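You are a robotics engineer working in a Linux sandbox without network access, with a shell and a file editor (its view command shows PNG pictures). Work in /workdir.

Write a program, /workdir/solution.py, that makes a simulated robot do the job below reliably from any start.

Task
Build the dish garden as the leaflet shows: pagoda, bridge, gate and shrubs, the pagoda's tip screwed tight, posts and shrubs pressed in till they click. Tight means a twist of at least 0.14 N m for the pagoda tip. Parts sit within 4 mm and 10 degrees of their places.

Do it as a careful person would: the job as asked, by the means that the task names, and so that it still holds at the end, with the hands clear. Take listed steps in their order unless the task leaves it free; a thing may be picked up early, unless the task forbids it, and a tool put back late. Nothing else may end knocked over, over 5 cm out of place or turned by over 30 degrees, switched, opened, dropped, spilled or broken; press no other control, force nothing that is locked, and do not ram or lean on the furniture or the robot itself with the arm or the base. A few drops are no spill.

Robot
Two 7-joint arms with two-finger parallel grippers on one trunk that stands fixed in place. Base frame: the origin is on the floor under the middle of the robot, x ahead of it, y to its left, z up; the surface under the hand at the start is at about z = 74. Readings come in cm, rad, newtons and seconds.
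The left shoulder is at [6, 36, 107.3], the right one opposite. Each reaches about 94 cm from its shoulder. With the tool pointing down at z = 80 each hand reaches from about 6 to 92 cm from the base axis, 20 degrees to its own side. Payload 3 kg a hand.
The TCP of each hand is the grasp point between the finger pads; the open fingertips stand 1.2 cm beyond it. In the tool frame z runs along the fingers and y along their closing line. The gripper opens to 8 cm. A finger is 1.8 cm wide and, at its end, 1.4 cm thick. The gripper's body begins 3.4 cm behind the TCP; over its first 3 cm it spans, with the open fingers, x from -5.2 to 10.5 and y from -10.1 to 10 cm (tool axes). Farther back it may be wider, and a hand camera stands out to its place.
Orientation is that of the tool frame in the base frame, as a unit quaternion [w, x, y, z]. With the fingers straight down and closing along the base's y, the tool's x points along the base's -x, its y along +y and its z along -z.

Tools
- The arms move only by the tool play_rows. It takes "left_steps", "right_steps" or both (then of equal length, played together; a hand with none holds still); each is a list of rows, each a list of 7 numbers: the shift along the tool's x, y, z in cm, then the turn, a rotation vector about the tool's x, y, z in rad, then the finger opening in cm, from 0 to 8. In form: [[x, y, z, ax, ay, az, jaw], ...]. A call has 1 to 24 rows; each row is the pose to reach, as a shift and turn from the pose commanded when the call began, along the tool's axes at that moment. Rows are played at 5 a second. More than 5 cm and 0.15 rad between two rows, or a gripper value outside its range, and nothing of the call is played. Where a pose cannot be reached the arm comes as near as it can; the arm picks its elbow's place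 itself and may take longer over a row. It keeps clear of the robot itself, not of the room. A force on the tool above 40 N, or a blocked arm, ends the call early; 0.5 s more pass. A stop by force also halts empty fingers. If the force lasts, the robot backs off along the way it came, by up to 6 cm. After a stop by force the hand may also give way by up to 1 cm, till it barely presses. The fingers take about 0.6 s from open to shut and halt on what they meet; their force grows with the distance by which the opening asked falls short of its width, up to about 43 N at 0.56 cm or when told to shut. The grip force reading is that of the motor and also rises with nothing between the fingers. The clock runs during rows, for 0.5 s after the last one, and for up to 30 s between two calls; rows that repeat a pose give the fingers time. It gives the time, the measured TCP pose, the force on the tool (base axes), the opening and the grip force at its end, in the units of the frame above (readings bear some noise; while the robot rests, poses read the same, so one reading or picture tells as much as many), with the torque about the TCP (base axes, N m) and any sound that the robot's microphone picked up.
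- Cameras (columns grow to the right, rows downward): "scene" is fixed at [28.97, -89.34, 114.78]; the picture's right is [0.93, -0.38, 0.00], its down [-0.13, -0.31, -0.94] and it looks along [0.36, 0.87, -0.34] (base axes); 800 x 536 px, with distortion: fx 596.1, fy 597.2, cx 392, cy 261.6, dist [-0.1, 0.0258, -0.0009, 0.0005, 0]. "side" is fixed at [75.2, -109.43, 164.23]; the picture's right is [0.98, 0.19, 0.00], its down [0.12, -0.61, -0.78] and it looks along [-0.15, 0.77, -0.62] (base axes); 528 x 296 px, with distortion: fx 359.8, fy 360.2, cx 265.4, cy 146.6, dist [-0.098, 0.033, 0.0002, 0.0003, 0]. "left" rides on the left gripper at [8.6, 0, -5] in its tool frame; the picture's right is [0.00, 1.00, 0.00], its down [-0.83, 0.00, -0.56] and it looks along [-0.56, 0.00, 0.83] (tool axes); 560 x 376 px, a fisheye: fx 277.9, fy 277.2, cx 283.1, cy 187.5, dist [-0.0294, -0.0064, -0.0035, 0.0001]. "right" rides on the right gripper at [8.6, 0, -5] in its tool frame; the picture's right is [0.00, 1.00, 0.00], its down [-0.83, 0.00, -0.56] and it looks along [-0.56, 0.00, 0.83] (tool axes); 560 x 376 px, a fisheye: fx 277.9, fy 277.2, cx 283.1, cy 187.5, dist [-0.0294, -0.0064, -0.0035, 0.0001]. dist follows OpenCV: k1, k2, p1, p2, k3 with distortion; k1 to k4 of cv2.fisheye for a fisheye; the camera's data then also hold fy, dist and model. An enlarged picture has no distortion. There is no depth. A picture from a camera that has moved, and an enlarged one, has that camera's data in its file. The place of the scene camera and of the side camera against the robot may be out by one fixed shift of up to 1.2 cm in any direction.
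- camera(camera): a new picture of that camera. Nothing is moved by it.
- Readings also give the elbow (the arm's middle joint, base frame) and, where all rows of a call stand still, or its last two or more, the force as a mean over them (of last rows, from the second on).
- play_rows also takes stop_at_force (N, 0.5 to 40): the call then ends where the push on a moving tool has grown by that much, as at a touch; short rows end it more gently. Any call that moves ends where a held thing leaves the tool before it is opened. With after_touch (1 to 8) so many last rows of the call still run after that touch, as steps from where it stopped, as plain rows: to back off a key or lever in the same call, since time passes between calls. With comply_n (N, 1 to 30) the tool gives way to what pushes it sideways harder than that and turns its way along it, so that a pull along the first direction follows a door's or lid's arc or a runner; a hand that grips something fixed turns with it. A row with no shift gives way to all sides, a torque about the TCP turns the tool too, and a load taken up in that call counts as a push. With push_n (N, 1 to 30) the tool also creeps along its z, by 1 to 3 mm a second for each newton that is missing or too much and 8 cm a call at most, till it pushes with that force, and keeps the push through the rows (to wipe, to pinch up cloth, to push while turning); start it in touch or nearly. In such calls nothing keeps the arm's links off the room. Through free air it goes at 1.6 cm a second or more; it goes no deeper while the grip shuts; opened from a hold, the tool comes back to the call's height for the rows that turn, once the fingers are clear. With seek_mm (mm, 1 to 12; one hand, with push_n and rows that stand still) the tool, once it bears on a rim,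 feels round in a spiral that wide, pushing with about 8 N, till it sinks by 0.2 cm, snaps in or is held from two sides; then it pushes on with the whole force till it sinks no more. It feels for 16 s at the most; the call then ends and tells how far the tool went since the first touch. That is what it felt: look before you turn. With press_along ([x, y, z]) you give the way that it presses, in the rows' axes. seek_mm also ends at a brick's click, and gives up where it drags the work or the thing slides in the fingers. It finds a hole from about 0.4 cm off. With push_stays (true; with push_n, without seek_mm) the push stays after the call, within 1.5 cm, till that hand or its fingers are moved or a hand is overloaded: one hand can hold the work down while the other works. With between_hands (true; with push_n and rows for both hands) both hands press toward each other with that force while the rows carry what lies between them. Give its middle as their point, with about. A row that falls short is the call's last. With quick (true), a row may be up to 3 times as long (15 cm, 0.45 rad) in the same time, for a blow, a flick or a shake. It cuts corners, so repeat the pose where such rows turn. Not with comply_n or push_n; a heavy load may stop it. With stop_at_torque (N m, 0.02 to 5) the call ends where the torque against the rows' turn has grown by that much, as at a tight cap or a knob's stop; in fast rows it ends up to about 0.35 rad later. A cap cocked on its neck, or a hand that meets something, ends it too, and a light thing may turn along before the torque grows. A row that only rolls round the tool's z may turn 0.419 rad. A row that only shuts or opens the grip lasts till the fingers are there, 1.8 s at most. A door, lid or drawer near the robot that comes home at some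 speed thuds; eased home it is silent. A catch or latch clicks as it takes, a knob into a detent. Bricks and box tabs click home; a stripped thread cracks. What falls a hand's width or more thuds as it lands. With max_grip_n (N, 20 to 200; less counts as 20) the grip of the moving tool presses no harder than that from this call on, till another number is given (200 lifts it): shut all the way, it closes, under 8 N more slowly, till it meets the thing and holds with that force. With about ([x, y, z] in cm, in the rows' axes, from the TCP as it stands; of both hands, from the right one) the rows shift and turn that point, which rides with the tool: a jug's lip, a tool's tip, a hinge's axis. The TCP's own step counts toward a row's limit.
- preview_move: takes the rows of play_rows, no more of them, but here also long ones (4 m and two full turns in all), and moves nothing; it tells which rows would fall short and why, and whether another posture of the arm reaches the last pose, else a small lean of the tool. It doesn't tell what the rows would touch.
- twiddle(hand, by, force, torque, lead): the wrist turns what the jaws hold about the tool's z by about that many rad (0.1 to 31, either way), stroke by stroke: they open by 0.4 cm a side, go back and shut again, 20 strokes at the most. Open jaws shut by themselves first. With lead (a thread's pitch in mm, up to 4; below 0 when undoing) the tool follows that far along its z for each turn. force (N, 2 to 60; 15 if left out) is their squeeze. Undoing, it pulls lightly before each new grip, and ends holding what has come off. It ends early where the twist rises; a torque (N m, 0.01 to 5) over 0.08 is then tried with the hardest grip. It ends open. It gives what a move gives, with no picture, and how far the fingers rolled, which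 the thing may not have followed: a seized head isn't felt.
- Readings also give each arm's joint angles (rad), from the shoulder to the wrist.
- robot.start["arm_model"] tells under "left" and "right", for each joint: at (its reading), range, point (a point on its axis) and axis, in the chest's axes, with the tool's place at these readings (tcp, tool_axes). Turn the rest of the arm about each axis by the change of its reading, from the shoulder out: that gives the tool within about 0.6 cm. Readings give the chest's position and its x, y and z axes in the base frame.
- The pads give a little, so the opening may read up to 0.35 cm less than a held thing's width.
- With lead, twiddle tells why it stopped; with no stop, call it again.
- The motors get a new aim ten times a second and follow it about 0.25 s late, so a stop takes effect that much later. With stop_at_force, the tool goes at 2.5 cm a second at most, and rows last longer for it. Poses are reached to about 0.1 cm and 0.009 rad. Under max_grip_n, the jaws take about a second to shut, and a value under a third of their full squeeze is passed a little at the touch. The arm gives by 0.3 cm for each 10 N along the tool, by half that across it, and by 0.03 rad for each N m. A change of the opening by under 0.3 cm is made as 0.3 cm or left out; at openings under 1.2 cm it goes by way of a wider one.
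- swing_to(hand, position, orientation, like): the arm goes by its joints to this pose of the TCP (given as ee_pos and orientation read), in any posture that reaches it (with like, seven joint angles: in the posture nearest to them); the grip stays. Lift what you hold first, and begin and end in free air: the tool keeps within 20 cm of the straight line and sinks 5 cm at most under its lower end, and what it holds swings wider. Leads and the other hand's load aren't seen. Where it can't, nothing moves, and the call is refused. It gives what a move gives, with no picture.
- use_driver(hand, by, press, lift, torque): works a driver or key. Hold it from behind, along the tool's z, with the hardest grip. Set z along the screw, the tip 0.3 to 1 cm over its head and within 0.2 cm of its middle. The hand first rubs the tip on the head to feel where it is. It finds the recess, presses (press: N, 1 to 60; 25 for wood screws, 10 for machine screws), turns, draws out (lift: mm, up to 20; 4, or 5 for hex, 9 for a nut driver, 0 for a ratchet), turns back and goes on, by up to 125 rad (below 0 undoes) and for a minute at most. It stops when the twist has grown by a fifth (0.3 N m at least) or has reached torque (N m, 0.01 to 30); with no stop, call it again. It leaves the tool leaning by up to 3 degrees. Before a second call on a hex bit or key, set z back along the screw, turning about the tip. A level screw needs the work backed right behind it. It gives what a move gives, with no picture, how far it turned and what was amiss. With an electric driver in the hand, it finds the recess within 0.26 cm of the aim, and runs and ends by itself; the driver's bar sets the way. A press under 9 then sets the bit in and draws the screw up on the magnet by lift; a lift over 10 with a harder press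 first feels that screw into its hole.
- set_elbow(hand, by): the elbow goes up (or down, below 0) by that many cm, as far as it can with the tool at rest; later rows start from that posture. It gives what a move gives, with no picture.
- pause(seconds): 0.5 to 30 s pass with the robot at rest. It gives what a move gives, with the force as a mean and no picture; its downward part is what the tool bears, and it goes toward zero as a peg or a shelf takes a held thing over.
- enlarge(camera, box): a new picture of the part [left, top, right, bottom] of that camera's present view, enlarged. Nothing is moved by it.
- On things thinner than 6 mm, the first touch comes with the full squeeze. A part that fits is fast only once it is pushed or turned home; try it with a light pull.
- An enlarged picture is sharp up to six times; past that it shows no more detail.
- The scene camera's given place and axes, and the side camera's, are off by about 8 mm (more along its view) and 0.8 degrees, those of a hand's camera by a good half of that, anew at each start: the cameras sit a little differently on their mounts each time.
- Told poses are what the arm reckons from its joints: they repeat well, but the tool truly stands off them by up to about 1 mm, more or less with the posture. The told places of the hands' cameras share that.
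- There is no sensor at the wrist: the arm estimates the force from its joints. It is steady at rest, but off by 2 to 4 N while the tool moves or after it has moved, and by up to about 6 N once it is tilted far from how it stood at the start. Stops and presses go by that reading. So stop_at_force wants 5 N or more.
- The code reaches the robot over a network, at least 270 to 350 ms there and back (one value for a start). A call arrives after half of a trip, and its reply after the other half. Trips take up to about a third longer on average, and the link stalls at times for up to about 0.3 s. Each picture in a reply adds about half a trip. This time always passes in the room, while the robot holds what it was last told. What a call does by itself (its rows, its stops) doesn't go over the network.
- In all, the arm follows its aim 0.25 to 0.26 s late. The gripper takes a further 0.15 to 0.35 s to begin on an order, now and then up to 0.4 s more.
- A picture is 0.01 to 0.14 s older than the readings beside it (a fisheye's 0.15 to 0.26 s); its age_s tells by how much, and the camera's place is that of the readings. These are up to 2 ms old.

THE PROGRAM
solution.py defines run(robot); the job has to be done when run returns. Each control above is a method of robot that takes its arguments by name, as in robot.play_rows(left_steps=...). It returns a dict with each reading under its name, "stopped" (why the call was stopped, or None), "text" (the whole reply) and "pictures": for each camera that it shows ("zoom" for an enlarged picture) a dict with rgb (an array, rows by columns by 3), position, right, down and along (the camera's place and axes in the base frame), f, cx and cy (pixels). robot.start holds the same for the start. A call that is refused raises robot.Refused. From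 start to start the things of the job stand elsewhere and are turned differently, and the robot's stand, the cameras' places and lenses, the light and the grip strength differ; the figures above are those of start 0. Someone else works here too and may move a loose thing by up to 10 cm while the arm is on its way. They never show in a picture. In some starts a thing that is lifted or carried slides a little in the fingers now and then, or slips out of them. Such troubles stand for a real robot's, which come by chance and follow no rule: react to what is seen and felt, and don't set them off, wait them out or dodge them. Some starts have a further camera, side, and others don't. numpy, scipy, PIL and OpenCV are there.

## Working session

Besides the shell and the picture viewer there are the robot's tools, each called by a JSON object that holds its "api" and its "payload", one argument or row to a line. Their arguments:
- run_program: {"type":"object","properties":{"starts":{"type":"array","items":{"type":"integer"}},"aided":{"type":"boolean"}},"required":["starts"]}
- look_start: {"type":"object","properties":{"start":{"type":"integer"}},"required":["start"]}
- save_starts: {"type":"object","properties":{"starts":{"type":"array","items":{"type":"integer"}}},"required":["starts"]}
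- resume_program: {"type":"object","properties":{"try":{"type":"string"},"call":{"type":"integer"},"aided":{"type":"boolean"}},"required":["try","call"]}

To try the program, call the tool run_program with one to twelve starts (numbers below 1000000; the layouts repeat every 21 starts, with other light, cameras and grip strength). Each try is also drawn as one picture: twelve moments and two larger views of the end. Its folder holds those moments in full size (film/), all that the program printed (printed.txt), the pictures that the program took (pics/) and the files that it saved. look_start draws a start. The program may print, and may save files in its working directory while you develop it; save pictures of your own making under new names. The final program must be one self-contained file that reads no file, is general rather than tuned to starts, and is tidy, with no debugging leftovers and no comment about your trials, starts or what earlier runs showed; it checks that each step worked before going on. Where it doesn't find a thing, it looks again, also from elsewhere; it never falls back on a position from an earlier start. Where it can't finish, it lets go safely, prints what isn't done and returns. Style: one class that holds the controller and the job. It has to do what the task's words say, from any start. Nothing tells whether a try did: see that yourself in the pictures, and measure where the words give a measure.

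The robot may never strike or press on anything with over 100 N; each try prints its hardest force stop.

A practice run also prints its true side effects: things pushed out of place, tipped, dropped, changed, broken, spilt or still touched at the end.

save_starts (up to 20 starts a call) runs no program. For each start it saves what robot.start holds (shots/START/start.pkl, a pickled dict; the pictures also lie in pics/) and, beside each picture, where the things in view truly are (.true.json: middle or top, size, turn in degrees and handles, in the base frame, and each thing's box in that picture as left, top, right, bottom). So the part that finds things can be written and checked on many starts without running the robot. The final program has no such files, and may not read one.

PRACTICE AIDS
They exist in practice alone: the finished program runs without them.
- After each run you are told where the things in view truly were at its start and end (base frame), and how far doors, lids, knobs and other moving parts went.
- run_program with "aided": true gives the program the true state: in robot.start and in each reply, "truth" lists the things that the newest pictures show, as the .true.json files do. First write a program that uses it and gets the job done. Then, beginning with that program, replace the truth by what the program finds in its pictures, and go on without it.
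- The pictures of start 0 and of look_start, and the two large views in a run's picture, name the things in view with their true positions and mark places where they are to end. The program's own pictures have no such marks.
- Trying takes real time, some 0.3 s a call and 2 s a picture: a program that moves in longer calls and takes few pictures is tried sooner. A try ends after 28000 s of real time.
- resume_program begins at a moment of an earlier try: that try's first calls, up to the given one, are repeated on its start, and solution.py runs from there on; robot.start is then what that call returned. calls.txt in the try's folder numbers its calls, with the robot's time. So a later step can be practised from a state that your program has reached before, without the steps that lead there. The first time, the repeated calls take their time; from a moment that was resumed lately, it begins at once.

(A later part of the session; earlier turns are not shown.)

```bash
cd /workdir && cat p7*.py
```

```text
# -------------------------------------------------------------------------------------- job

class Setback(Exception):
    """Something did not go as planned; the job looks again and plans anew."""


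def cheapest(plans):
    return min(plans, key=lambda plan: plan.cost)


class Gardener:
    """The controller of both hands, and the job."""

    def __init__(self, robot):
        self.robot, start = robot, robot.start
        chest = frame(start["chest position"], start["chest axes"])
        self.hands = [SimpleNamespace(name=name, side=side, arm=make_arm(start["arm_model"][name], chest), load=None,
                                      firm=True, jaw=start[name + "_gripper_width"]) for name, side in zip(HANDS, (1, -1))]
        self.clicked = False
        self.read(start)
        for hand in self.hands:
            hand.lens = make_view(start["pictures"][hand.name])
            hand.mount, hand.eye, hand.white = inv(hand.T) @ hand.lens.told, np.eye(4), None
        self.dish = self.rack = self.leaflet = None
        self.wall = 55.0
        self.steps = leaflet_steps()
        self.things = [SimpleNamespace(name=step.name, kind=KINDS[step.name], T=None, last=None, fell=False, sure=0.0,
                                       moves=0) for step in self.steps]
        self.surveyed, self.searched, self.shunned = False, False, []
        self.chance = np.random.default_rng(0)

    # ---------------------------------------------------------------------------- controls

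    def read(self, reply):
        self.reply = reply
        self.clicked |= "snap" in str(reply.get("heard"))
        for hand in self.hands:
            w, *xyz = reply[hand.name + "_orientation"]
            hand.T = pose(reply[hand.name + "_ee_pos"], Rotation.from_quat([*xyz, w]).as_rotvec())
            hand.joints = np.array(reply[hand.name + "_joint angles"])
            hand.width = reply[hand.name + "_gripper_width"]
        for hand in self.hands:
            if hand.load:
                hand.load.T = hand.T @ hand.grasp
                if hand.width < 0.25:
                    thing, hand.load = hand.load, None
                    self.lose(thing, "slipped out of the fingers", fell=True)

    def lose(self, thing, why, fell=False):
        thing.last, thing.T, thing.sure = centre(thing.kind, thing.T), None, 0.0
        thing.fell |= fell
        self.searched = False
        raise Setback(f"the {thing.name} {why}")

    def call(self, control, **arguments):
        try:
            return getattr(self.robot, control)(**arguments)
        except self.robot.Refused as refusal:
            raise Setback(f"{control} was refused: {refusal}") from None

    def play(self, hand, poses, jaw=None, **options):
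        """Move through the poses. Returns whether the last one was reached."""
        hand.jaw = hand.jaw if jaw is None else jaw
        for chunk in (poses[i:i + 24] for i in range(0, len(poses), 24)):
            steps = [inv(hand.T) @ T for T in chunk]
            rows = [[*T[:3, 3].tolist(), *rotvec_of(T).tolist(), float(hand.jaw)] for T in steps]
            self.read(self.call("play_rows", **{hand.name + "_steps": rows}, **options))
            if hand.load and "left the tool" in str(self.reply["stopped"]):
                self.play(hand, [hand.T] * 16)
                raise Setback(f"the {hand.load.name} shifted in the fingers")
            if self.reply["stopped"] or gap(hand.T, chunk[-1]) > 0.8 or twist(hand.T, chunk[-1]) > 1.1:
                return False
        return True

    def go(self, hand, T, step=3.5, jaw=None, **options):
        return self.play(hand, line(hand.T, T, step) + [T], jaw, **options)

    def approach(self, hand, P):
        """Move gently to P. The force reading is rough, so a stop counts only if it comes twice, and not at the outset."""
        start = hand.T
        for force in (7, 8, 11, 15, 20):
            before = hand.T
            if self.go(hand, P, 0.3, stop_at_force=force) or gap(hand.T, P) < 0.3:
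                return True
            if gap(hand.T, before) < 0.3 and gap(hand.T, start) > 0.8:
                break
        return False

    def rise(self, hand, by):
        return self.go(hand, moved(hand.T, Z * by), 1.5)

    def back_off(self, hand):
        """Rise till the fingers, at any opening, or the part in them are clear of everything."""
        boxes = boxes_at(hand.grasp, hand.load.kind.boxes) if hand.load else [box(1.8, 11, -3.5, 1.2)]
        lifts = np.arange(4.0, 18.0)
        room = clearance([moved(hand.T, Z * z) for z in lifts], boxes, self.obstacles(hand.load))
        self.rise(hand, lifts[np.argmax(room > 0.6)])

    def settle(self, hand, T):
        for _ in range(4):
            self.play(hand, line(hand.T, T, 1.0) + [T, T])
            if gap(hand.T, T) < 0.035:
                break

    def set_jaw(self, hand, jaw, **options):
        self.play(hand, [hand.T] * 2, jaw, **options)

    def other(self, hand):
        return self.hands[hand is self.hands[0]]

    # ----------------------------------------------------------------------------- the room

    def fixtures(self):
        pairs = ((DISH, self.dish), (RACK, self.rack), (LEAFLET, self.leaflet))
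        return [(kind, T) for kind, T in pairs if T is not None]

    def thing_boxes(self, *skip):
        return [b for thing in self.things if thing.T is not None and all(thing is not s for s in skip)
                for b in boxes_at(thing.T, thing.kind.boxes)]

    def parts_at(self, kind, T):
        return [thing for thing in self.things if thing.kind is kind and thing.T is not None and gap(thing.T, T) < 1]

    def obstacles(self, *skip):
        room = [box(300, 300, TABLE - 20, TABLE), box(300, 10, TABLE, 170, y=self.wall + 5)]
        return room + [b for kind, T in self.fixtures() for b in boxes_at(T, kind.boxes)] + self.thing_boxes(*skip)

    def arm_boxes(self, hand, T=None):
        """The hand and the forearm as they stand, or as they would at T."""
        joints = [hand.joints] if T is None else natural(hand.arm, [T])[0]
        return (boxes_at(hand.T if T is None else T, body_boxes() + finger_boxes(hand.width))
                + boxes_at(forearm_poses(hand.arm, np.array(joints))[0], FOREARM))

    def floors(self, point, doubt):
        """The levels on which something within doubt of a point may lie."""
        levels = [TABLE]
        for T, half, level in ((self.dish, (15, 10), LAWN), (self.rack, (10.5, 10.2), 1.95)):
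            outside = 9.0 if T is None else (np.abs(carry(inv(T), point)[:2]) - half).max()
            levels = [TABLE + level] if outside < -doubt else levels + [TABLE + level] * int(outside < doubt)
        return levels

    def loose(self, name=None):
        return [thing for thing in self.things
                if name in (None, thing.name) and all(step.thing is not thing for step in self.steps)]

    def base(self, step):
        """What the step's part is fitted into: the thing if it is one, its kind and pose, and the part's goal."""
        if step.name != "railing":
            return None, DISH, self.dish, self.dish @ step.seat
        deck = next(s for s in self.steps if s.name == "deck")
        return deck.thing, deck.thing.kind, deck.thing.T, deck.thing.T @ inv(deck.seat) @ step.seat

    def goal(self, step):
        return self.base(step)[3]

    # ------------------------------------------------------------------------------- moving

    def rate(self, hand, poses, widths, skip, rise):
        """A cost for going down to each tool pose from rise above it; inf where that can't be done."""
        poses, obstacles = np.array(poses), self.obstacles(skip)
        widths = np.broadcast_to(widths, len(poses))
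        keys = np.round(np.c_[poses.reshape(-1, 16), widths] * 40).astype(int)
        _, first, back = np.unique(keys, axis=0, return_index=True, return_inverse=True)
        poses, widths = poses[first], widths[first]
        cost = np.where(poses[:, 2, 2] < 0.1, 0.0, np.inf)
        for lift, width in itertools.product((0, rise / 2, rise), np.unique(widths)):
            index = np.flatnonzero(np.isfinite(cost) & (widths == width))
            if len(index):
                lifted = shift(z=lift) @ poses[index]
                room = np.minimum(clearance(lifted, body_boxes(), obstacles, 1.5) / 1.5,
                                  3 * clearance(lifted, finger_boxes(width + 0.7), obstacles, 0.5))
                cost[index] = np.maximum(cost[index], np.interp(room, (-0.15, 0.1, 1), (8, 0.9, 0), left=np.inf))
        for lift in (0, rise):
            index = np.flatnonzero(np.isfinite(cost))
            if len(index):
                joints, posture = natural(hand.arm, shift(z=lift) @ poses[index])
                room = clearance(forearm_poses(hand.arm, joints), FOREARM, obstacles)
                cost[index] += np.where(room > 0, posture / 2 + np.maximum(0, 1.5 - room) / 3, np.inf)
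        for name, T in self.shunned:
            cost += 1.5 * (name == hand.name) * (np.abs((poses - T) * [12, 12, 12, 1]).max((1, 2)) < 2.2)
        return (cost + 0.015 * np.maximum(0, -hand.side * poses[:, 1, 3]))[back.ravel()]

    def find_path(self, hand, start, joints, target, then):
        """The lowest clear way to the target from which the arm can go on through then: (path, joints)."""
        other = self.arm_boxes(self.other(hand))
        obstacles = self.obstacles(hand.load) + [(B, half, margin + 1.5) for B, half, margin in other]
        boxes = body_boxes() + finger_boxes(hand.width if hand.load else max(hand.jaw, hand.width))
        boxes += boxes_at(hand.grasp, hand.load.kind.boxes) if hand.load else []
        limit = natural(hand.arm, [[target, *then][-1]])[1][0] + 0.7
        ends = clearance([start, target], boxes, obstacles)
        low, top = sorted((start[2, 3], target[2, 3]))
        for z in [low, (low + top) / 2, top] + [top + h for h in (3, 6, 10, 15, 21, 28) if top + h < 116]:
            A, B = (moved(T, Z * max(0, z - T[2, 3])) for T in (start, target))
            for ease in (1, 0.5, 0.25):
                legs = line(start, A, 3), route(hand.arm, A, B, ease), line(B, target, 3)
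                path = [T for leg in legs for T in leg]
                dense = [blend(a, b, s) for a, b in zip([start] + path, path) for s in (1 / 3, 2 / 3, 1)]
                aside = np.array([[np.linalg.norm((T - E)[:2, 3]) + twist(T, E) / 10 for E in (start, target)]
                                  for T in dense])
                if (clearance(dense, boxes, obstacles) < (ends - 0.15 + 0.3 * aside).min(1).clip(max=1.5)).any():
                    continue
                postures, cost = follow(hand.arm, joints, path + list(then))
                if (np.isfinite(cost).all() and cost[-1] < limit
                        and clearance(forearm_poses(hand.arm, postures), FOREARM, obstacles).min() > 0):
                    return path, postures[len(path) - 1]
        return None, None

    def way(self, hand, target, then=()):
        """A clear path to the target, by way of a high spot if need be, or None."""
        path = self.find_path(hand, hand.T, hand.joints, target, then)[0]
        for x, y, z in ((52, 24, 104), (44, 34, 110), (62, 30, 108)):
            if path is None:
                hub = tool_at((x, hand.side * y, z))
                first, joints = self.find_path(hand, hand.T, hand.joints, hub, ())
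                second = first and self.find_path(hand, hub, joints, target, then)[0]
                path = second and first + second
        return path

    def withdraw(self, hand):
        """Take a hand back to its own side, if there is a way."""
        self.play(hand, self.way(hand, tool_at((42, hand.side * 40, 110))) or [])

    def travel(self, hand, target, then=(), jaw=None):
        if gap(hand.T, target) < 0.5 and twist(hand.T, target) < 1 and jaw in (None, hand.jaw):
            return
        hand.jaw = hand.jaw if jaw is None else jaw
        path = self.way(hand, target, then)
        for remedy, whose in ((self.raise_elbow, hand), (self.withdraw, self.other(hand)), (self.unwind, hand)):
            if path is None and (whose is hand or not whose.load):
                remedy(whose)
                path = self.way(hand, target, then)
        if path is None or not self.play(hand, path + [target]):
            self.shunned += [(hand.name, T) for T in [target, *then[-1:]]]
            raise Setback(f"the {hand.name} hand did not get to its place")

    def raise_elbow(self, hand):
        if abs(hand.joints[2]) > 0.3:
            self.read(self.call("set_elbow", hand=hand.name, by=25))

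    def unwind(self, hand):
        """Bring the arm back into its usual posture, high over its own side of the table."""
        self.rise(hand, max(0.1, 104 - hand.T[2, 3]))
        hub = tool_at((50, hand.side * 28, 108))
        *xyz, w = Rotation.from_matrix(hub[:3, :3]).as_quat().tolist()
        self.read(self.call("swing_to", hand=hand.name, position=hub[:3, 3].tolist(), orientation=[w, *xyz],
                            like=natural(hand.arm, [hub])[0][0].tolist()))

    def aimed(self, hand, point, spin, tilt, distance):
        """The tool pose from which the hand's camera looks at a point."""
        T = tool_at((0, 0, 0), spin, tilt)
        return moved(T, point - carry(T @ hand.mount, Z * distance))

    def park(self, hand, work, kind, T):
        """Take the hand out of the way of the other's work poses, to where it best adds to that one's view of a part at T."""
        other, focus = self.other(hand), T[:3, 3] - Z
        busy = [self.arm_boxes(other, P) for P in work]
        spots = [hand.T] + [self.aimed(hand, focus, hand.side * spin, tilt, distance) for spin in range(-140, 61, 20)
                            for tilt in (8, 30) for distance in (30, 40, 52)]
        joints, posture = natural(hand.arm, spots)
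        obstacles = sum(busy, self.obstacles(other.load))
        room = np.minimum(clearance(spots, body_boxes() + finger_boxes(0), obstacles, 6),
                          clearance(forearm_poses(hand.arm, joints), FOREARM, obstacles, 6))
        cost = np.where(room > 2, (6 - room) / 4 + posture / 3, np.inf)
        solids = [box_solid(*b) for b in self.thing_boxes(*self.parts_at(kind, T), other.load) + busy[-1]]
        known = np.diag([6, 400, 6, 9000, 60, 9000] if kind.long else [16, 16, 16, 130, 130, 130])
        known = known + insight(altered(other.lens, T=work[-1] @ other.mount, screens=solids), kind.shape, T)
        for k in np.flatnonzero(np.isfinite(cost)):
            eye = spots[k] @ hand.mount
            doubt = np.diag(np.linalg.inv(known + insight(altered(hand.lens, T=eye, screens=solids), kind.shape, T)))
            cost[k] += ((12 + 12 * kind.long) * np.sqrt(doubt @ [1, 1, 0.3, 4, 4, 0])
                        + 3 * (angle(focus - eye[:3, 3], eye[:3, 2]) > 20)
                        + 0.25 * (k > 0) + 0.01 * max(0, 15 - hand.side * spots[k][1, 3]))
        hand.jaw = 0.0
        for k in np.argsort(cost)[:5]:
< truncated lines 275-641 >
...ap(P, planned) > 0.3 and self.rate(hand, [P], grip.width, thing, 5)[0] > 4:
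            raise Setback(f"the {thing.name} needs another grip")
        self.go(hand, moved(P, Z * 4), jaw=self.opening(P, grip.width, thing))
        if self.approach(hand, P) and self.close_on(hand, thing, grip):
            self.back_off(hand)
            self.measure_held(hand, [self.zoom(hand, centre(kind, thing.T), kind.radius + 1, thing)])
        else:
            self.back_off(hand)
            self.shunned.append((hand.name, planned))
            self.lose(thing, "was not caught", fell=True)

    def close_on(self, hand, thing, grip):
        """Shut the jaws on a part. Returns whether they hold it as meant; if not, they open again."""
        jaw, slack = hand.jaw, 0.9 if thing.kind.leafy else 0.3
        self.set_jaw(hand, 0.0, max_grip_n=thing.kind.squeeze)
        if hand.width < 0.3 or (grip.firm and abs(hand.width - grip.width) > slack):
            self.set_jaw(hand, jaw)
            return False
        hand.load, hand.firm, hand.grasp = thing, grip.firm, inv(hand.T) @ thing.T @ grip.approach @ inv(grip.pose)
        hand.grasp = shift(y=-(hand.grasp @ grip.pose)[1, 3]) @ hand.grasp
        return True

    def hand_over(self, giver, P, take):
        taker, thing, back = self.other(giver), giver.load, shift(z=-7)
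        self.travel(giver, P, line(P, P @ back))
        P = thing.T @ take.pose
        self.travel(taker, P @ back, line(P @ back, P), take.width + 1.2)
        point, radius = centre(thing.kind, thing.T), thing.kind.radius + 1
        self.measure_held(giver, [self.zoom(hand, point, radius, thing) for hand in self.hands])
        P = thing.T @ take.pose
        self.go(taker, P @ shift(z=-5))
        if not (self.approach(taker, P) and self.close_on(taker, thing, take)):
            self.go(taker, taker.T @ back, 1.5)
            self.shunned.append((giver.name, giver.T))
            raise Setback(f"the {thing.name} was not handed over")
        giver.load, thing.moves = None, thing.moves + 1
        self.set_jaw(giver, giver.width + 1.0)
        self.go(giver, giver.T @ back, 1.0)
        self.measure_held(taker, [self.zoom(taker, point, radius, thing)])

    def release(self, hand):
        thing, hand.load = hand.load, None
        self.set_jaw(hand, self.opening(hand.T, hand.width, thing))
        self.back_off(hand)

    def lay_down(self, hand, P):
        thing, above = hand.load, moved(P, Z * 4)
        self.travel(hand, above, line(above, P))
        self.approach(hand, moved(P, Z * 0.8))
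        self.go(hand, moved(P, -Z * 0.3), 0.08, stop_at_force=5)
        self.release(hand)
        thing.T = moved(thing.T, Z * (TABLE - lowest(thing.kind, thing.T)))
        thing.moves += 1
        if not self.confirm(hand, thing):
            self.lose(thing, "did not stay as it was put down", fell=True)

    def line_up(self, hand, step, aside):
        """Bring the held part just over the mouth of its seat, or aside of it. Returns the tool pose that seats it."""
        thing = hand.load
        for _ in range(3):
            if not self.measure_held(hand, self.close_views(hand, step, thing, thing.T)):
                hand.firm = False
                raise Setback(f"the {thing.name} does not show clearly in the fingers")
            P = nearest_alike(thing.kind, self.goal(step) @ shift(*aside), thing.T) @ inv(hand.grasp)
            off = np.linalg.norm((P - hand.T)[:2, 3]) + twist(P, hand.T) / 15
            if off > 1 and not np.isfinite(self.rate(hand, [P], hand.width, thing, step.entry + 1.5)[0]):
                raise Setback(f"the {thing.name} has turned in the fingers")
            self.settle(hand, moved(P, Z * (step.entry + 0.5)))
            if off < 0.4:
                break
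        return P

    def lower(self, hand, P, entry):
        """Go down to P, slowly at the mouth and at the end, till the way is barred. Returns the height left.

        The force reading is rough, so a stop counts only if it comes twice at one height.
        """
        heights = np.r_[np.arange(entry + 0.4, max(entry - 2.0, 0.6), -0.12), np.arange(entry - 2.0, 0.6, -0.4),
                        np.arange(0.6, -0.75, -0.08)]
        left = np.inf
        for force in (5, 5.5, 6.5, 8, 9, 11, 13, 15):
            rows = [moved(P, Z * h) for h in heights if P[2, 3] + h < hand.T[2, 3]]
            free = self.play(hand, rows, stop_at_force=force)
            left, before = hand.T[2, 3] - P[2, 3], left
            if free or (before - left < 0.15 and left < entry + 0.25):
                break
        return left

    def seek(self, hand, P, entry, home):
        """Feel round for the way in and follow it, as long as that gets the part deeper. Returns the height left."""
        left = hand.T[2, 3] - P[2, 3]
        for _ in range(3):
            self.play(hand, [hand.T] * 3, push_n=8, seek_mm=2.5, press_along=(-hand.T[2, :3]).tolist())
            left, before = hand.T[2, 3] - P[2, 3], left
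            if before - left > 5:
                left = self.lower(hand, moved(hand.T, -Z * left), entry)
            if left < home or before - left < 0.7:
                break
        return left

    def press(self, hand):
        """Push straight down, harder each time, till there is a click. The arm gives more along the tool than across."""
        for depth in (0.45, 0.68, 0.9, 1.1, 1.3):
            if self.clicked:
                break
            give = -depth * (Z + hand.T[2, 2] * hand.T[:3, 2])
            ramp = np.r_[np.linspace(0.2, 1, 11), 1, 1, 1, 0.7, 0.35, 0, 0]
            self.play(hand, [moved(hand.T, give * share) for share in ramp], stop_at_force=37)
        return self.clicked

    def seat(self, hand, step, P):
        """Put the held part into its place. A long part would turn in the fingers if it felt its way in."""
        thing, above = hand.load, moved(P, Z * (step.entry + 1.5))
        self.travel(hand, above, line(above, P))
        self.park(self.other(hand), [P, above], thing.kind, thing.T)
        long = thing.kind.long
        for count, aside in enumerate(((0, 0), (0, 0), (0.14, 0), (-0.14, 0), (0, 0.09), (0, -0.09))):
            P, self.clicked = self.line_up(hand, step, aside), False
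            left, home = self.lower(hand, P, step.entry), step.entry / 2 if long else 0.55
            if left > max(home, 0 if count else step.entry - 2.2) and (count > 4 or not long):
                left = self.seek(hand, P, step.entry, home)
            if -0.5 < left < home:
                step.clicked = step.clicks and self.press(hand)
                step.thing, step.hand = thing, hand
                self.release(hand)
                return
            self.rise(hand, step.entry + 1.0 - left)
        self.shunned.append((hand.name, P))
        raise Setback(f"the {thing.name} does not go in")

    def inspect(self, hand, step, thing):
        """The pose in which the cameras show a part on or just over its seat, or None."""
        kind = thing.kind
        views, goal = self.close_views(hand, step, thing, self.goal(step)), self.goal(step)
        tipped = [goal @ shift(x) @ turn(Y, a * np.sign(x)) @ shift(-x) for x in (-2.3, 2.3) for a in (7, 15)]
        T = best_fit(views, kind.shape, [goal] + tipped * kind.long, (0.3, 0.3, 0.3, 4, 4, 4), 0.3)
        if max(filled(view, kind, T) for view in views) > 0.2 and evidence(views, kind.shape, T) > 0.16:
            return T
        return goal if step.clicked and min(filled(view, kind, goal) for view in views) > 0.7 else None

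    def sits(self, step, T):
        kind, goal = KINDS[step.name], self.goal(step)
        off = centre(kind, T) - centre(kind, goal)
        return np.linalg.norm(off[:2]) < 0.35 and -0.5 < off[2] < 0.3 and twist(T, nearest_alike(kind, goal, T)) < 7

    def check(self, hand, step):
        """Look, from other sides if need be, whether the step's part sits; one that does not is loose again."""
        thing, seen = step.thing, None
        for spin in (None, 0, -70, 50):
            point = centre(thing.kind, self.goal(step))
            if spin is not None:
                if not any(self.watch(hand, point, hand.side * spin, 15, distance) for distance in (22, 28, 34)):
                    continue
                self.park(self.other(hand), [hand.T], thing.kind, self.goal(step))
            T = self.inspect(hand, step, thing)
            if T is not None and self.sits(step, T):
                thing.T = flat(*T[:2, 3], self.goal(step)[2, 3], yaw_of(T)) if step.name == "deck" else self.goal(step)
                return
            seen = seen if T is None else T
        step.thing = None
        if seen is None:
            self.lose(thing, "is not in its place", fell=True)
        thing.T = seen
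        raise Setback(f"the {thing.name} does not sit well")

    def reach_down(self, thing, height, jaw):
        """Bring the better hand straight over a seated part. Returns it and the tool pose at that height on the part."""
        spins = [tool_at(carry(thing.T, Z * height), spin) for spin in range(-90, 91, 15)]
        costs = {hand.name: ndimage.maximum_filter1d(self.rate(hand, spins, jaw, thing, 4), 5) for hand in self.hands}
        hand = min(self.hands, key=lambda h: costs[h.name].min())
        P = spins[costs[hand.name].argmin()]
        self.park(self.other(hand), [P, moved(P, Z * 4)], thing.kind, thing.T)
        self.travel(hand, moved(P, Z * 4), line(moved(P, Z * 4), P), jaw)
        return hand, P

    def push_home(self, step):
        """Press a part that stands in its socket from above, with shut fingers."""
        hand, P = self.reach_down(step.thing, step.thing.kind.hull[:, 2].max() + 1.2, 0.0)
        self.settle(hand, moved(P, Z * 2))
        self.clicked = False
        self.lower(hand, P, 1.5)
        step.clicked = self.press(hand)
        self.back_off(hand)
        return hand

    def tighten(self, step):
        """Take the tip from straight above and screw it down."""
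        thing = step.thing
        hand, P = self.reach_down(thing, 1.4, 4.5)
        view = self.zoom(hand, centre(thing.kind, thing.T), 4, thing)
        T, share = fit([view], thing.kind.shape, thing.T, (0.3, 0.3, 0.02, 3, 3, 1), 0.3)
        P = moved(P, (T - thing.T)[:3, 3] * (share > 0.5))
        self.settle(hand, moved(P, Z * 2))
        self.approach(hand, P)
        for _ in range(4):
            self.read(self.call("twiddle", hand=hand.name, by=25, force=15, torque=0.19, lead=1.0))
            tight = "rose to the torque" in self.reply["text"]
            if tight:
                break
        self.set_jaw(hand, 4.5)
        self.back_off(hand)
        if not tight:
            raise Setback("the tip does not get tight")
        return hand

    # ------------------------------------------------------------------------------ the job

    def review(self):
        """Have the bridge looked at again: it only lies in its place, and a jolt can lift it."""
        for step in self.steps:
            step.done &= step.name not in ("deck", "railing")

    def recover(self, step):
        """Look for the missing parts; one that was lost right over its seat may have dropped into it."""
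        goal = self.goal(step)
        for thing in self.loose(step.name):
            if thing.T is None and thing.last is not None and np.linalg.norm((thing.last - goal[:3, 3])[:2]) < 1.5:
                if not step.tried_seat:
                    step.thing, step.hand, step.tried_seat, thing.T = thing, self.hands[int(goal[1, 3] < 0)], True, goal
                    return
        self.find_parts()
        self.searched = True

    def finish(self, step):
        """Make sure that a part sits, and make it fast if it is to be."""
        self.check(step.hand, step)
        if step.name == "tip":
            self.check(self.tighten(step), step)
        for _ in range(2):
            if step.clicks and not step.clicked:
                self.check(self.push_home(step), step)
        step.done = True
        if step.clicks and all(other.done for other in self.steps if other.clicks):
            self.review()

    def advance(self, step):
        """One more move toward the end of a step."""
        held = [hand.load for hand in self.hands if hand.load]
        if not self.surveyed:
            return self.survey()
        if step.thing:
            return self.finish(step)
        if held and held[0].name != step.name:
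            return self.put_down()
        if not held and not (self.searched and any(thing.T is not None for thing in self.loose(step.name))):
            self.recover(step)
            if step.thing:
                return
        things = held or [thing for thing in self.loose(step.name) if thing.T is not None]
        plans = [(self.plan(thing, step), thing) for thing in things]
        plan, thing = min(plans, key=lambda p: p[0].cost, default=(None, None))
        if plan is None or not np.isfinite(plan.cost):
            self.surveyed = bool(plans)
            raise Setback(f"the {step.name} can't be " + ("reached" if plans else "found"))
        hand, lift = plan.hand, Z * (step.entry + 1.5)
        work = [moved(thing.T @ plan.grip.approach, Z * z) for z in (0, 6)] * (not held) + [plan.T]
        if plan.then == "seat":
            self.park(self.other(hand), work + [moved(plan.T, lift)], thing.kind, moved(self.goal(step), lift))
        for T in work * (plan.then != "seat"):
            self.make_room(hand, T)
        if not held:
            self.pick(hand, thing, plan.grip)
        elif plan.then == "seat":
            self.seat(hand, step, plan.T)
        elif plan.then == "rest":
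            self.lay_down(hand, plan.T)
        else:
            self.hand_over(hand, plan.T, plan.take)

    def put_down(self):
        """Lay whatever is held on a free spot of the table."""
        for hand in self.hands:
            if hand.load:
                step = next(step for step in self.steps if step.name == hand.load.name)
                plans = self.plan_rest(hand.load, step, *self.starts(hand.load)[0])
                self.lay_down(hand, cheapest(plans).T)

    def clear_hands(self):
        self.put_down()
        for hand in self.hands:
            self.withdraw(hand)

    def attempt(self, action, *arguments):
        try:
            action(*arguments)
            return True
        except Setback as setback:
            print(f"Trying again: {setback}.")
            return False

    def build(self):
        while (step := next((step for step in self.steps if not step.done), None)) and step.tries < 30:
            step.tries += 1
            self.attempt(self.advance, step)
        any(self.attempt(self.clear_hands) for _ in range(3))
        left = [step.name if not step.done else f"the click of a {step.name}" for step in self.steps
                if not step.done or step.clicks > step.clicked]
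        print("Not done: " + ", ".join(left) if left else "The dish garden is built.")


def run(robot):
    Gardener(robot).build()
```

```bash
cd /workdir && sed -n 274,470p p7*.py
```

```text
        for k in np.argsort(cost)[:5]:
            path = k and np.isfinite(cost[k]) and self.way(hand, spots[k])
            if (k == 0 and np.isfinite(cost[0])) or (path and self.play(hand, path + [spots[k]])):
                return
        self.withdraw(hand)

    def make_room(self, hand, T):
        """Withdraw the other hand if it is in the way of this one's pose T."""
        if clearance([np.eye(4)], self.arm_boxes(hand, T), self.arm_boxes(self.other(hand)), 7)[0] < 5:
            self.withdraw(self.other(hand))

    def watch(self, hand, point, spin, tilt, distance):
        """Point the hand's camera at a point, if the arm can. Returns whether it did."""
        T = self.aimed(hand, point, spin, tilt, distance)
        if self.rate(hand, [T], 0.0, None, 2)[0] > 4:
            return False
        self.make_room(hand, T)
        self.travel(hand, T, jaw=0.0)
        return True

    # ------------------------------------------------------------------------------ looking

    def view_of(self, hand, picture, skip):
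        """A picture with the solids that hide parts of it: the hands and all known things but skip."""
        boxes = boxes_at(hand.T, finger_boxes(hand.width + 0.2) + body_boxes()[:1]) + self.arm_boxes(self.other(hand))
        view = make_view(picture, hand.eye, hand.white, hand.name)
        view.screens = screens_in(view, boxes + self.thing_boxes(*skip))
        return view

    def photo(self, hand, *skip):
        return self.view_of(hand, self.call("camera", camera=hand.name)["pictures"][hand.name], skip)

    def zoom(self, hand, point, radius, *skip):
        """An enlarged view of what lies within radius of the point."""
        lens = hand.lens
        lens.T = hand.T @ hand.mount @ hand.eye
        size = np.array(lens.rgb.shape[1::-1])
        half = np.clip(lens.fx * radius / np.linalg.norm(point - lens.T[:3, 3]), size[0] / 12, size[1] / 2 - 2)
        middle = np.clip(project(lens, point)[0], half + 1, size - half - 1)
        reply = self.call("enlarge", camera=hand.name, box=[int(v) for v in (*(middle - half), *(middle + half))])
        return self.view_of(hand, reply["pictures"]["zoom"], skip)

    def close_up(self, hand, point, radius, *skip):
        """An enlarged view in which the dish, the rack and the leaflet hide things too."""
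        view = self.zoom(hand, point, radius, *skip)
        view.screens += screens_in(view, [b for kind, T in self.fixtures() for b in boxes_at(T, kind.boxes)])
        return view

    def lookouts(self):
        """Poses from which the hand cameras see the table; the first four see all of it."""
        spots = ((56, 18, 108, 0, -10), (68, 38, 106, 0, 0), (44, 36, 104, 0, -20), (76, 22, 108, 50, -15),
                 (62, 34, 104, -70, 0), (78, 42, 104, -35, 0))
        return [(hand, tool_at((x, hand.side * y, z), hand.side * spin, tilt))
                for x, y, z, spin, tilt in spots for hand in self.hands]

    def lookouts_near(self, point):
        """Poses from which the hand cameras see what lies round a point, from up to three sides."""
        spots = []
        for spin, tilt in ((0, -20), (-80, -10), (70, -10)):
            options = [(hand, self.aimed(hand, np.r_[point[:2], TABLE], hand.side * (spin + more), tilt, distance))
                       for hand in self.hands for more in (0, -25) for distance in (33, 40)]
            costs = [self.rate(hand, [T], 0.0, None, 2)[0] for hand, T in options]
            spots += [options[np.argmin(costs)]] if min(costs) < 4 else []
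        return spots

    def look_out(self, hand, T):
        self.make_room(hand, T)
        self.travel(hand, T, jaw=0.0)
        view = self.photo(hand, *self.doubtful())
        if hand.white is None:
            view.white = hand.white = table_colour(view)
        view.chart = colour_map(view)
        return view

    def find_fixtures(self, views):
        self.wall = find_wall(views)
        self.rack = find_board(views, RACK, "wood", 1.95, self.wall - 1)
        self.leaflet = find_leaflet(views, self.dish)

    def survey(self):
        """Find the dish, the rack, the leaflet and the wall, and calibrate the cameras on the dish."""
        views, dish = [], None
        for count, (hand, T) in enumerate(self.lookouts(), 1):
            views.append(self.look_out(hand, T))
            dish = find_board(views, DISH, "lawn", LAWN, self.wall) if count >= 4 else None
            if dish is not None:
                self.move_dish(dish)
                self.find_fixtures(views)
                if self.rack is not None and self.leaflet is not None:
                    break
        if dish is None:
            raise Setback("the dish is nowhere to be seen")
        self.calibrate_cameras()
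        for view in views:
            view.T = view.told @ self.hands[HANDS.index(view.name)].eye
            view.chart = colour_map(view)
        self.find_fixtures(views)
        if self.rack is not None:
            self.find_rack_parts()
        self.surveyed = True

    def calibrate_cameras(self):
        middle, views = carry(self.dish, Z * LAWN), []
        for hand in self.hands:
            for spin, tilt, distance in ((0, -20, 31), (50, -20, 32), (-85, -10, 33), (-30, 15, 44)):
                if any(self.watch(hand, middle, hand.side * spin, tilt + 4 * more, distance + more) for more in (0, 3, 6, 9)):
                    views.append(self.zoom(hand, middle, 17))
        sightings = [sight_dish(view, self.dish) for view in views]
        clear = [(view, T) for view, (T, share) in zip(views, sightings) if share > 0.85]
        if any(sum(view.name == hand.name for view, _ in clear) < 2 for hand in self.hands):
            raise Setback("the dish does not show clearly")
        dish, eyes = calibrate(*zip(*clear), DISH.shape, self.dish)
        self.move_dish(dish)
        for hand, eye in zip(self.hands, eyes):
            hand.eye = eye

    def confirm(self, hand, thing):
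        """Measure a resting part anew with one camera. Returns whether it is still about there."""
        kind, point = thing.kind, centre(thing.kind, thing.T)
        view = self.close_up(hand, point, kind.radius + 1.5, thing)
        merit, T = refine(view, kind, thing.T, 0.7)
        if merit < 0.8:
            crown = (kind.leafy * min(thing.sure, 0.8) * filled(view, kind, thing.T), thing.T)
            merit, T = max((merit, T), crown, identify(view, project(view, point)[0], kind, self.floors, True, 0.4),
                           key=lambda found: found[0])
        there = merit > (0.35 if np.linalg.norm(centre(kind, T) - point) < 0.7 else 0.6)
        if there:
            thing.T, thing.sure = unrolled(kind, T), merit
        return there

    def find_parts(self):
        """Look round till every part is found; a doubtful find may give way to a better one."""
        near = [spot for thing in self.doubtful() if thing.last is not None for spot in self.lookouts_near(thing.last)]
        for count, (hand, T) in enumerate(near + self.lookouts()):
            if all(thing.T is not None and count >= 4 for thing in self.doubtful()):
                return
            view = self.look_out(hand, T)
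            view.screens += screens_in(view, boxes_at(self.leaflet, LEAFLET.boxes)) if self.leaflet is not None else []
            view.chart = colour_map(view)
            ground, eye = view.chart.ground, view.T[:3, 3]
            within = on_table(ground, self.wall + 1) & (np.linalg.norm(ground - eye, axis=2) < 1.45 * (eye[2] - TABLE))
            for colour in ("crimson", "leaf", "red", "wood", "dark", "brass"):
                for uv in blobs(view, colour, 2.0, 110, within):
                    self.examine(hand, view, uv, colour)
        for thing in self.doubtful():
            thing.fell = True

    def doubtful(self):
        return [thing for thing in self.loose() if thing.T is None or thing.sure <= thing.kind.proof]

    def examine(self, hand, view, uv, colour):
        """Take a close look at a patch of colour, and note the missing part that it turns out to be."""
        wanted = [thing for thing in self.doubtful() if thing.kind.colour == colour]
        point = on_level(view, uv, TABLE + 1.5)
        known = screens_in(view, self.thing_boxes(*self.doubtful()))
        if not wanted or hidden(view.T[:3, 3], point[None], known, -0.3)[0]:
            return
        point = on_level(view, uv, self.floors(point, 0.0)[0] + 1.5)
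        close = self.close_up(hand, point, 2.5 + max(thing.kind.radius for thing in wanted), *self.doubtful())
        fell = any(thing.fell for thing in wanted)
        merit, T, kind = max(((*identify(close, project(close, point)[0], kind, self.floors, fell), kind)
                              for name, kind in KINDS.items() if any(thing.name == name for thing in wanted)),
                             key=lambda found: found[0])
        if merit > kind.proof - 0.25:
            here = [thing for thing in wanted if thing.T is not None
                    and np.linalg.norm(centre(thing.kind, thing.T) - centre(kind, T)) < 2.5]
            if all(thing.sure < merit for thing in here):
                for thing in here:
                    thing.T = None
                thing = min((t for t in wanted if t.kind is kind), key=lambda t: t.sure * (t.T is not None))
                if thing.T is None or thing.sure < merit:
                    thing.T, thing.sure = unrolled(kind, T), merit
        for thing in wanted:
            if thing.T is None and thing.kind is kind and thing.sure < merit:
                thing.last, thing.sure = centre(kind, T), merit

    def find_rack_parts(self):
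        """Look at the rack's holders for the parts that are not yet known."""
        hand, middle = self.hands[int(self.rack[1, 3] < 0)], carry(self.rack, Z * 4)
        if any(self.watch(hand, middle, spin, 5, 36) for spin in (0, 20, -20)):
            for name, place in RACK_PLACES:
                twins, T = self.loose(name), self.rack @ place
                missing = [thing for thing in twins if thing.T is None]
                if missing and all(thing.T is None or gap(thing.T, T) > 1.5 for thing in twins):
                    missing[0].T = T
                    missing[0].T = missing[0].T if self.confirm(hand, missing[0]) else None

    def move_dish(self, T):
        for step in self.steps:
            if step.thing:
                step.thing.T = T @ inv(self.dish) @ step.thing.T
        self.dish = T

    def close_views(self, hand, step, thing, T):
        """Both hands' views of a part at T over its place, each aligned on what the part goes into.

        If the near hand sees too little of that, its view is aligned on the part, as the other hand sees it.
```

```bash
cd /workdir && sed -n 470,645p p7*.py
```

```text
        If the near hand sees too little of that, its view is aligned on the part, as the other hand sees it.
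        """
        base, kind, B, goal = self.base(step)
        point = centre(thing.kind, T)
        reach = (point[2] - min(goal[2, 3], TABLE + LAWN + 3)) / 2
        views = [self.zoom(hand, point, thing.kind.radius + 3, thing, base),
                 self.zoom(self.other(hand), point - Z * reach, reach + thing.kind.radius + 2, thing, base)]
        aligned = []
        for view in views:
            same = [altered(view, screens=view.screens + screens_in(view, boxes_at(T, thing.kind.boxes)))]
            seen = best_fit(same, kind.shape, round_about(B, view.T, 0.3), (0.15, 0.15, 0.15, 0.1, 0.1, 0.3), 0.2)
            view.screens += [place_solid(B, planes) for planes in kind.shape.solids]
            view.screens += [box_solid(*box(300, 300, TABLE, TABLE + LAWN - 0.2))]
            if evidence(same, kind.shape, seen) > 0.18:
                view.T = B @ inv(seen) @ view.T
                aligned.append(view)
        if not aligned:
            self.surveyed = base is not None
            self.review()
            raise Setback(f"the place for the {thing.name} does not show where it was")
        if aligned[0] is views[0]:
            return aligned
        seen = fit(views[:1], thing.kind.shape, T, (0.3, 0.3, 0.3, 3, 3, 3), 0.3)[0]
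        views[0].T = fit(aligned, thing.kind.shape, seen, (0.15, 0.15, 0.15, 0, 0, 0), 0.3)[0] @ inv(seen) @ views[0].T
        return views

    def measure_held(self, hand, views):
        """Update how the part sits in the fingers. Returns whether the views show it."""
        kind, T, axes = hand.load.kind, hand.load.T, hand.T[:3, :3]
        sway = 5 if kind.round else 0.4 if hand.firm else 8
        near = round_about(T, hand.T @ ON_FLANK, 0.25)
        slid = [moved(hand.T @ turn(Y, a) @ hand.grasp, -Z * down) for a in (0, 8, -8, 17, -17, 27, -27, 38, -38)
                for down in (0, 0.5, 1.1, -1, -2)]
        if kind.round:
            slid += [pose(hand.T[:3, 3], T[:3, :3] @ np.radians([a, b, 0])) @ pose(-hand.T[:3, 3]) @ T
                     for a, b in itertools.product(range(-24, 25, 8), repeat=2)]
        found = best_fit(views, kind.shape, near, (0.2, 0.12, 0.2, sway, 4, sway), 0.3, axes)
        if evidence(views, kind.shape, found) < 0.3:
            far = best_fit(views, kind.shape, slid, (0.25, 0.12, 0.25, sway, 5, sway), 0.3, axes)
            if evidence(views, kind.shape, far) > max(0.25, evidence(views, kind.shape, found) + 0.1):
                found = far
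        shown = evidence(views, kind.shape, found) > 0.12
        if shown:
            hand.load.T = nearest_alike(kind, found, T) if kind.round else found
            hand.grasp = inv(hand.T) @ hand.load.T
        return shown

    # ----------------------------------------------------------------------------- planning

    def seatings(self, hand, thing, step, grips):
        """For each grip, the cost of seating the part with it and the goal pose that is best for it."""
        goals = alike(thing.kind, self.goal(step))
        poses = [Q @ grip.pose for grip in grips for Q in goals]
        widths = np.repeat([grip.width for grip in grips], len(goals))
        cost = self.rate(hand, poses, widths, thing, step.entry + 1.5).reshape(len(grips), -1)
        return np.where([grip.firm for grip in grips], cost.min(1), np.inf), [goals[k] for k in cost.argmin(1)]

    def free_spots(self, thing, count):
        spots = np.array([shift(x, y, TABLE) for x in range(38, 80, 3) for y in range(-45, 46, 3)])
        room = clearance(spots, [box(0, 0, 2, 2)], self.obstacles(thing)[1:], 13)
        between = (thing.T[:2, 3] + self.dish[:2, 3]) / 2
        score = np.where(room > thing.kind.radius + 1.5,
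                         0.6 * room - 0.1 * np.linalg.norm(spots[:, :2, 3] - between, axis=1), -np.inf)
        chosen = []
        for k in np.argsort(-score):
            if np.isfinite(score[k]) and len(chosen) < count and all(gap(spots[k], S) > 9 for S in chosen):
                chosen.append(spots[k])
        return chosen

    def resting_places(self, thing, step):
        """Places on the table for a change of grip, each with the cost of finishing the step from there."""
        rest = resting(thing.kind, thing.kind.rests[0])
        places = [S @ turn(Z, yaw) for S in self.free_spots(thing, 8) for yaw in range(0, 360, 30)]
        grips, onward = firm_grips(thing.kind, rest, 0.0), np.full(len(places), 12.0)
        for hand in self.hands:
            cost = self.seatings(hand, thing, step, grips)[0] + [grip.cost for grip in grips]
            for k in np.argsort(cost)[:6]:
                if np.isfinite(cost[k]) and places:
                    poses = [S @ rest @ grips[k].pose for S in places]
                    onward = np.minimum(onward, cost[k] + self.rate(hand, poses, grips[k].width, thing, 5))
        return places, onward

    def plan_seat(self, thing, step, hand, grips, cost):
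        onward, goals = self.seatings(hand, thing, step, grips)
        k = np.argmin(cost + onward)
        yield SimpleNamespace(cost=cost[k] + onward[k], hand=hand, grip=grips[k], then="seat", T=goals[k] @ grips[k].pose)

    def plan_rest(self, thing, step, hand, grips, cost):
        places, onward = self.resting_places(thing, step)
        for k in np.argsort(cost)[:10] if places else ():
            poses, tidy = set_down_poses(thing.kind, grips[k])
            for P in poses:
                total = (2 + thing.moves + cost[k] + (onward if tidy else 12 + onward / 10)
                         + self.rate(hand, [S @ P for S in places], grips[k].width, thing, 5))
                yield SimpleNamespace(cost=total.min(), hand=hand, grip=grips[k], then="rest", T=places[total.argmin()] @ P)

    def plan_hand_over(self, thing, step, hand, grips, cost):
        taker, takes, pairs = self.other(hand), firm_grips(thing.kind, UPRIGHT, -9.0), []
        onward = np.minimum(self.seatings(taker, thing, step, takes)[0], 5) + [take.cost for take in takes]
        poses, widths = np.array([take.pose for take in takes]), np.array([take.width for take in takes])
        for grip, start in zip(grips, cost):
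            own = boxes_at(grip.pose, body_boxes() + finger_boxes(grip.width) + finger_boxes(grip.width + 1))
            for width in np.unique(widths) if grip.firm else ():
                index = np.flatnonzero(widths == width)
                room = np.minimum(clearance(poses[index], body_boxes(), own, 3) / 3,
                                  2 * clearance(poses[index], finger_boxes(width) + finger_boxes(width + 1.2), own, 0.5))
                pairs += [(start + onward[k] + 3 * (1 - r), grip, takes[k]) for k, r in zip(index, room) if r > 0.2]
        spots = [(x, y, z) for x, y, z in ((46, 0, 92), (52, 0, 100), (44, 0, 104))]
        for start, grip, take in sorted(pairs, key=lambda pair: pair[0])[:8]:
            places = meeting_poses(*(grip.pose, take.pose)[::hand.side], spots)
            total = 3 + thing.moves + start + sum(self.rate(h, [T @ g.pose for T in places], g.width, thing, 2)
                                                  for h, g in ((hand, grip), (taker, take)))
            yield SimpleNamespace(cost=total.min(), hand=hand, grip=grip, then="hand over", take=take,
                                  T=places[total.argmin()] @ grip.pose)

    def usable(self, hand, thing, grips):
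        """The hand, those of the grips that it can take on the part, and their costs."""
        cost = self.rate(hand, [thing.T @ g.approach for g in grips], [g.width for g in grips], thing, 5) if grips else []
        index = np.flatnonzero(np.isfinite(cost))
        return hand, [grips[k] for k in index], np.array([cost[k] + grips[k].cost for k in index])

    def starts(self, thing):
        """The hand that holds a part, or those that can take it firmly, each with its grips and their costs."""
        for hand in self.hands:
            if hand.load is thing:
                return [(hand, [make_grip(inv(hand.grasp), hand.width, firm=hand.firm)], np.zeros(1))]
        kind = thing.kind
        grips = firm_grips(kind, thing.T, lowest(kind, thing.T)) if thing.sure > 0.5 or not kind.leafy else []
        grips += leaning_grips(grips) if kind.long else []
        return [start for start in (self.usable(hand, thing, grips) for hand in self.hands) if start[1]]

    def rough_start(self, hand, thing):
        """A start with rough grips: they are drawn by chance, and the best ones are varied to find better."""
        grips, cost = [], []
        for count in range(9):
            if grips and count > 1:
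                poses = np.array([thing.T @ grips[k].approach @ pose(*self.chance.normal(size=(2, 3)) * [[0.25], [0.06]])
                                  for k in self.chance.choice(np.argsort(cost)[:12], 300)])
            else:
                poses = chance_poses(thing.kind, thing.T, self.chance)
            _, more, costs = self.usable(hand, thing, rough_grips(thing.kind, thing.T, hand.arm, poses))
            grips, cost = grips + more, np.r_[cost, costs]
        return hand, grips, cost

    def plan(self, thing, step):
        """The best way on with a part: how to hold it, and whether to seat it, lay it down or hand it over next."""
        starts, plans = self.starts(thing), [SimpleNamespace(cost=np.inf)]
        for planner, least in ((self.plan_seat, 0), (self.plan_rest, 2.5), (self.plan_hand_over, 6)):
            if cheapest(plans).cost > least:
                plans += [plan for start in starts for plan in planner(thing, step, *start)]
        if cheapest(plans).cost > 9 and not any(hand.load for hand in self.hands):
            starts = [self.rough_start(hand, thing) for hand in self.hands]
            plans += [plan for start in starts if start[1] for plan in self.plan_rest(thing, step, *start)]
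        return cheapest(plans)

    # ----------------------------------------------------------------------------- handling

    def opening(self, T, width, thing):
        """How far the jaws can open round a part at the tool pose T."""
        obstacles = self.obstacles(thing)[1:]
        return min(8.0, next((width + more for more in (2.0, 1.5, 1.1)
                              if clearance([T], finger_boxes(width + more), obstacles)[0] > 0.1), width + 0.7))

    def pick(self, hand, thing, grip):
        kind, planned = thing.kind, thing.T @ grip.approach
        jaw = self.opening(planned, grip.width, thing)
        above = moved(planned, Z * 5)
        self.travel(hand, above, line(above, planned), jaw)
        if not self.confirm(hand, thing):
            self.lose(thing, "is no longer where it was")
        P = nearest_alike(kind, thing.T, planned @ inv(grip.approach)) @ grip.approach
        if gap(P, planned) > 0.3 and self.rate(hand, [P], grip.width, thing, 5)[0] > 4:
            raise Setback(f"the {thing.name} needs another grip")
        self.go(hand, moved(P, Z * 4), jaw=self.opening(P, grip.width, thing))
        if self.approach(hand, P) and self.close_on(hand, thing, grip):
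            self.back_off(hand)
```

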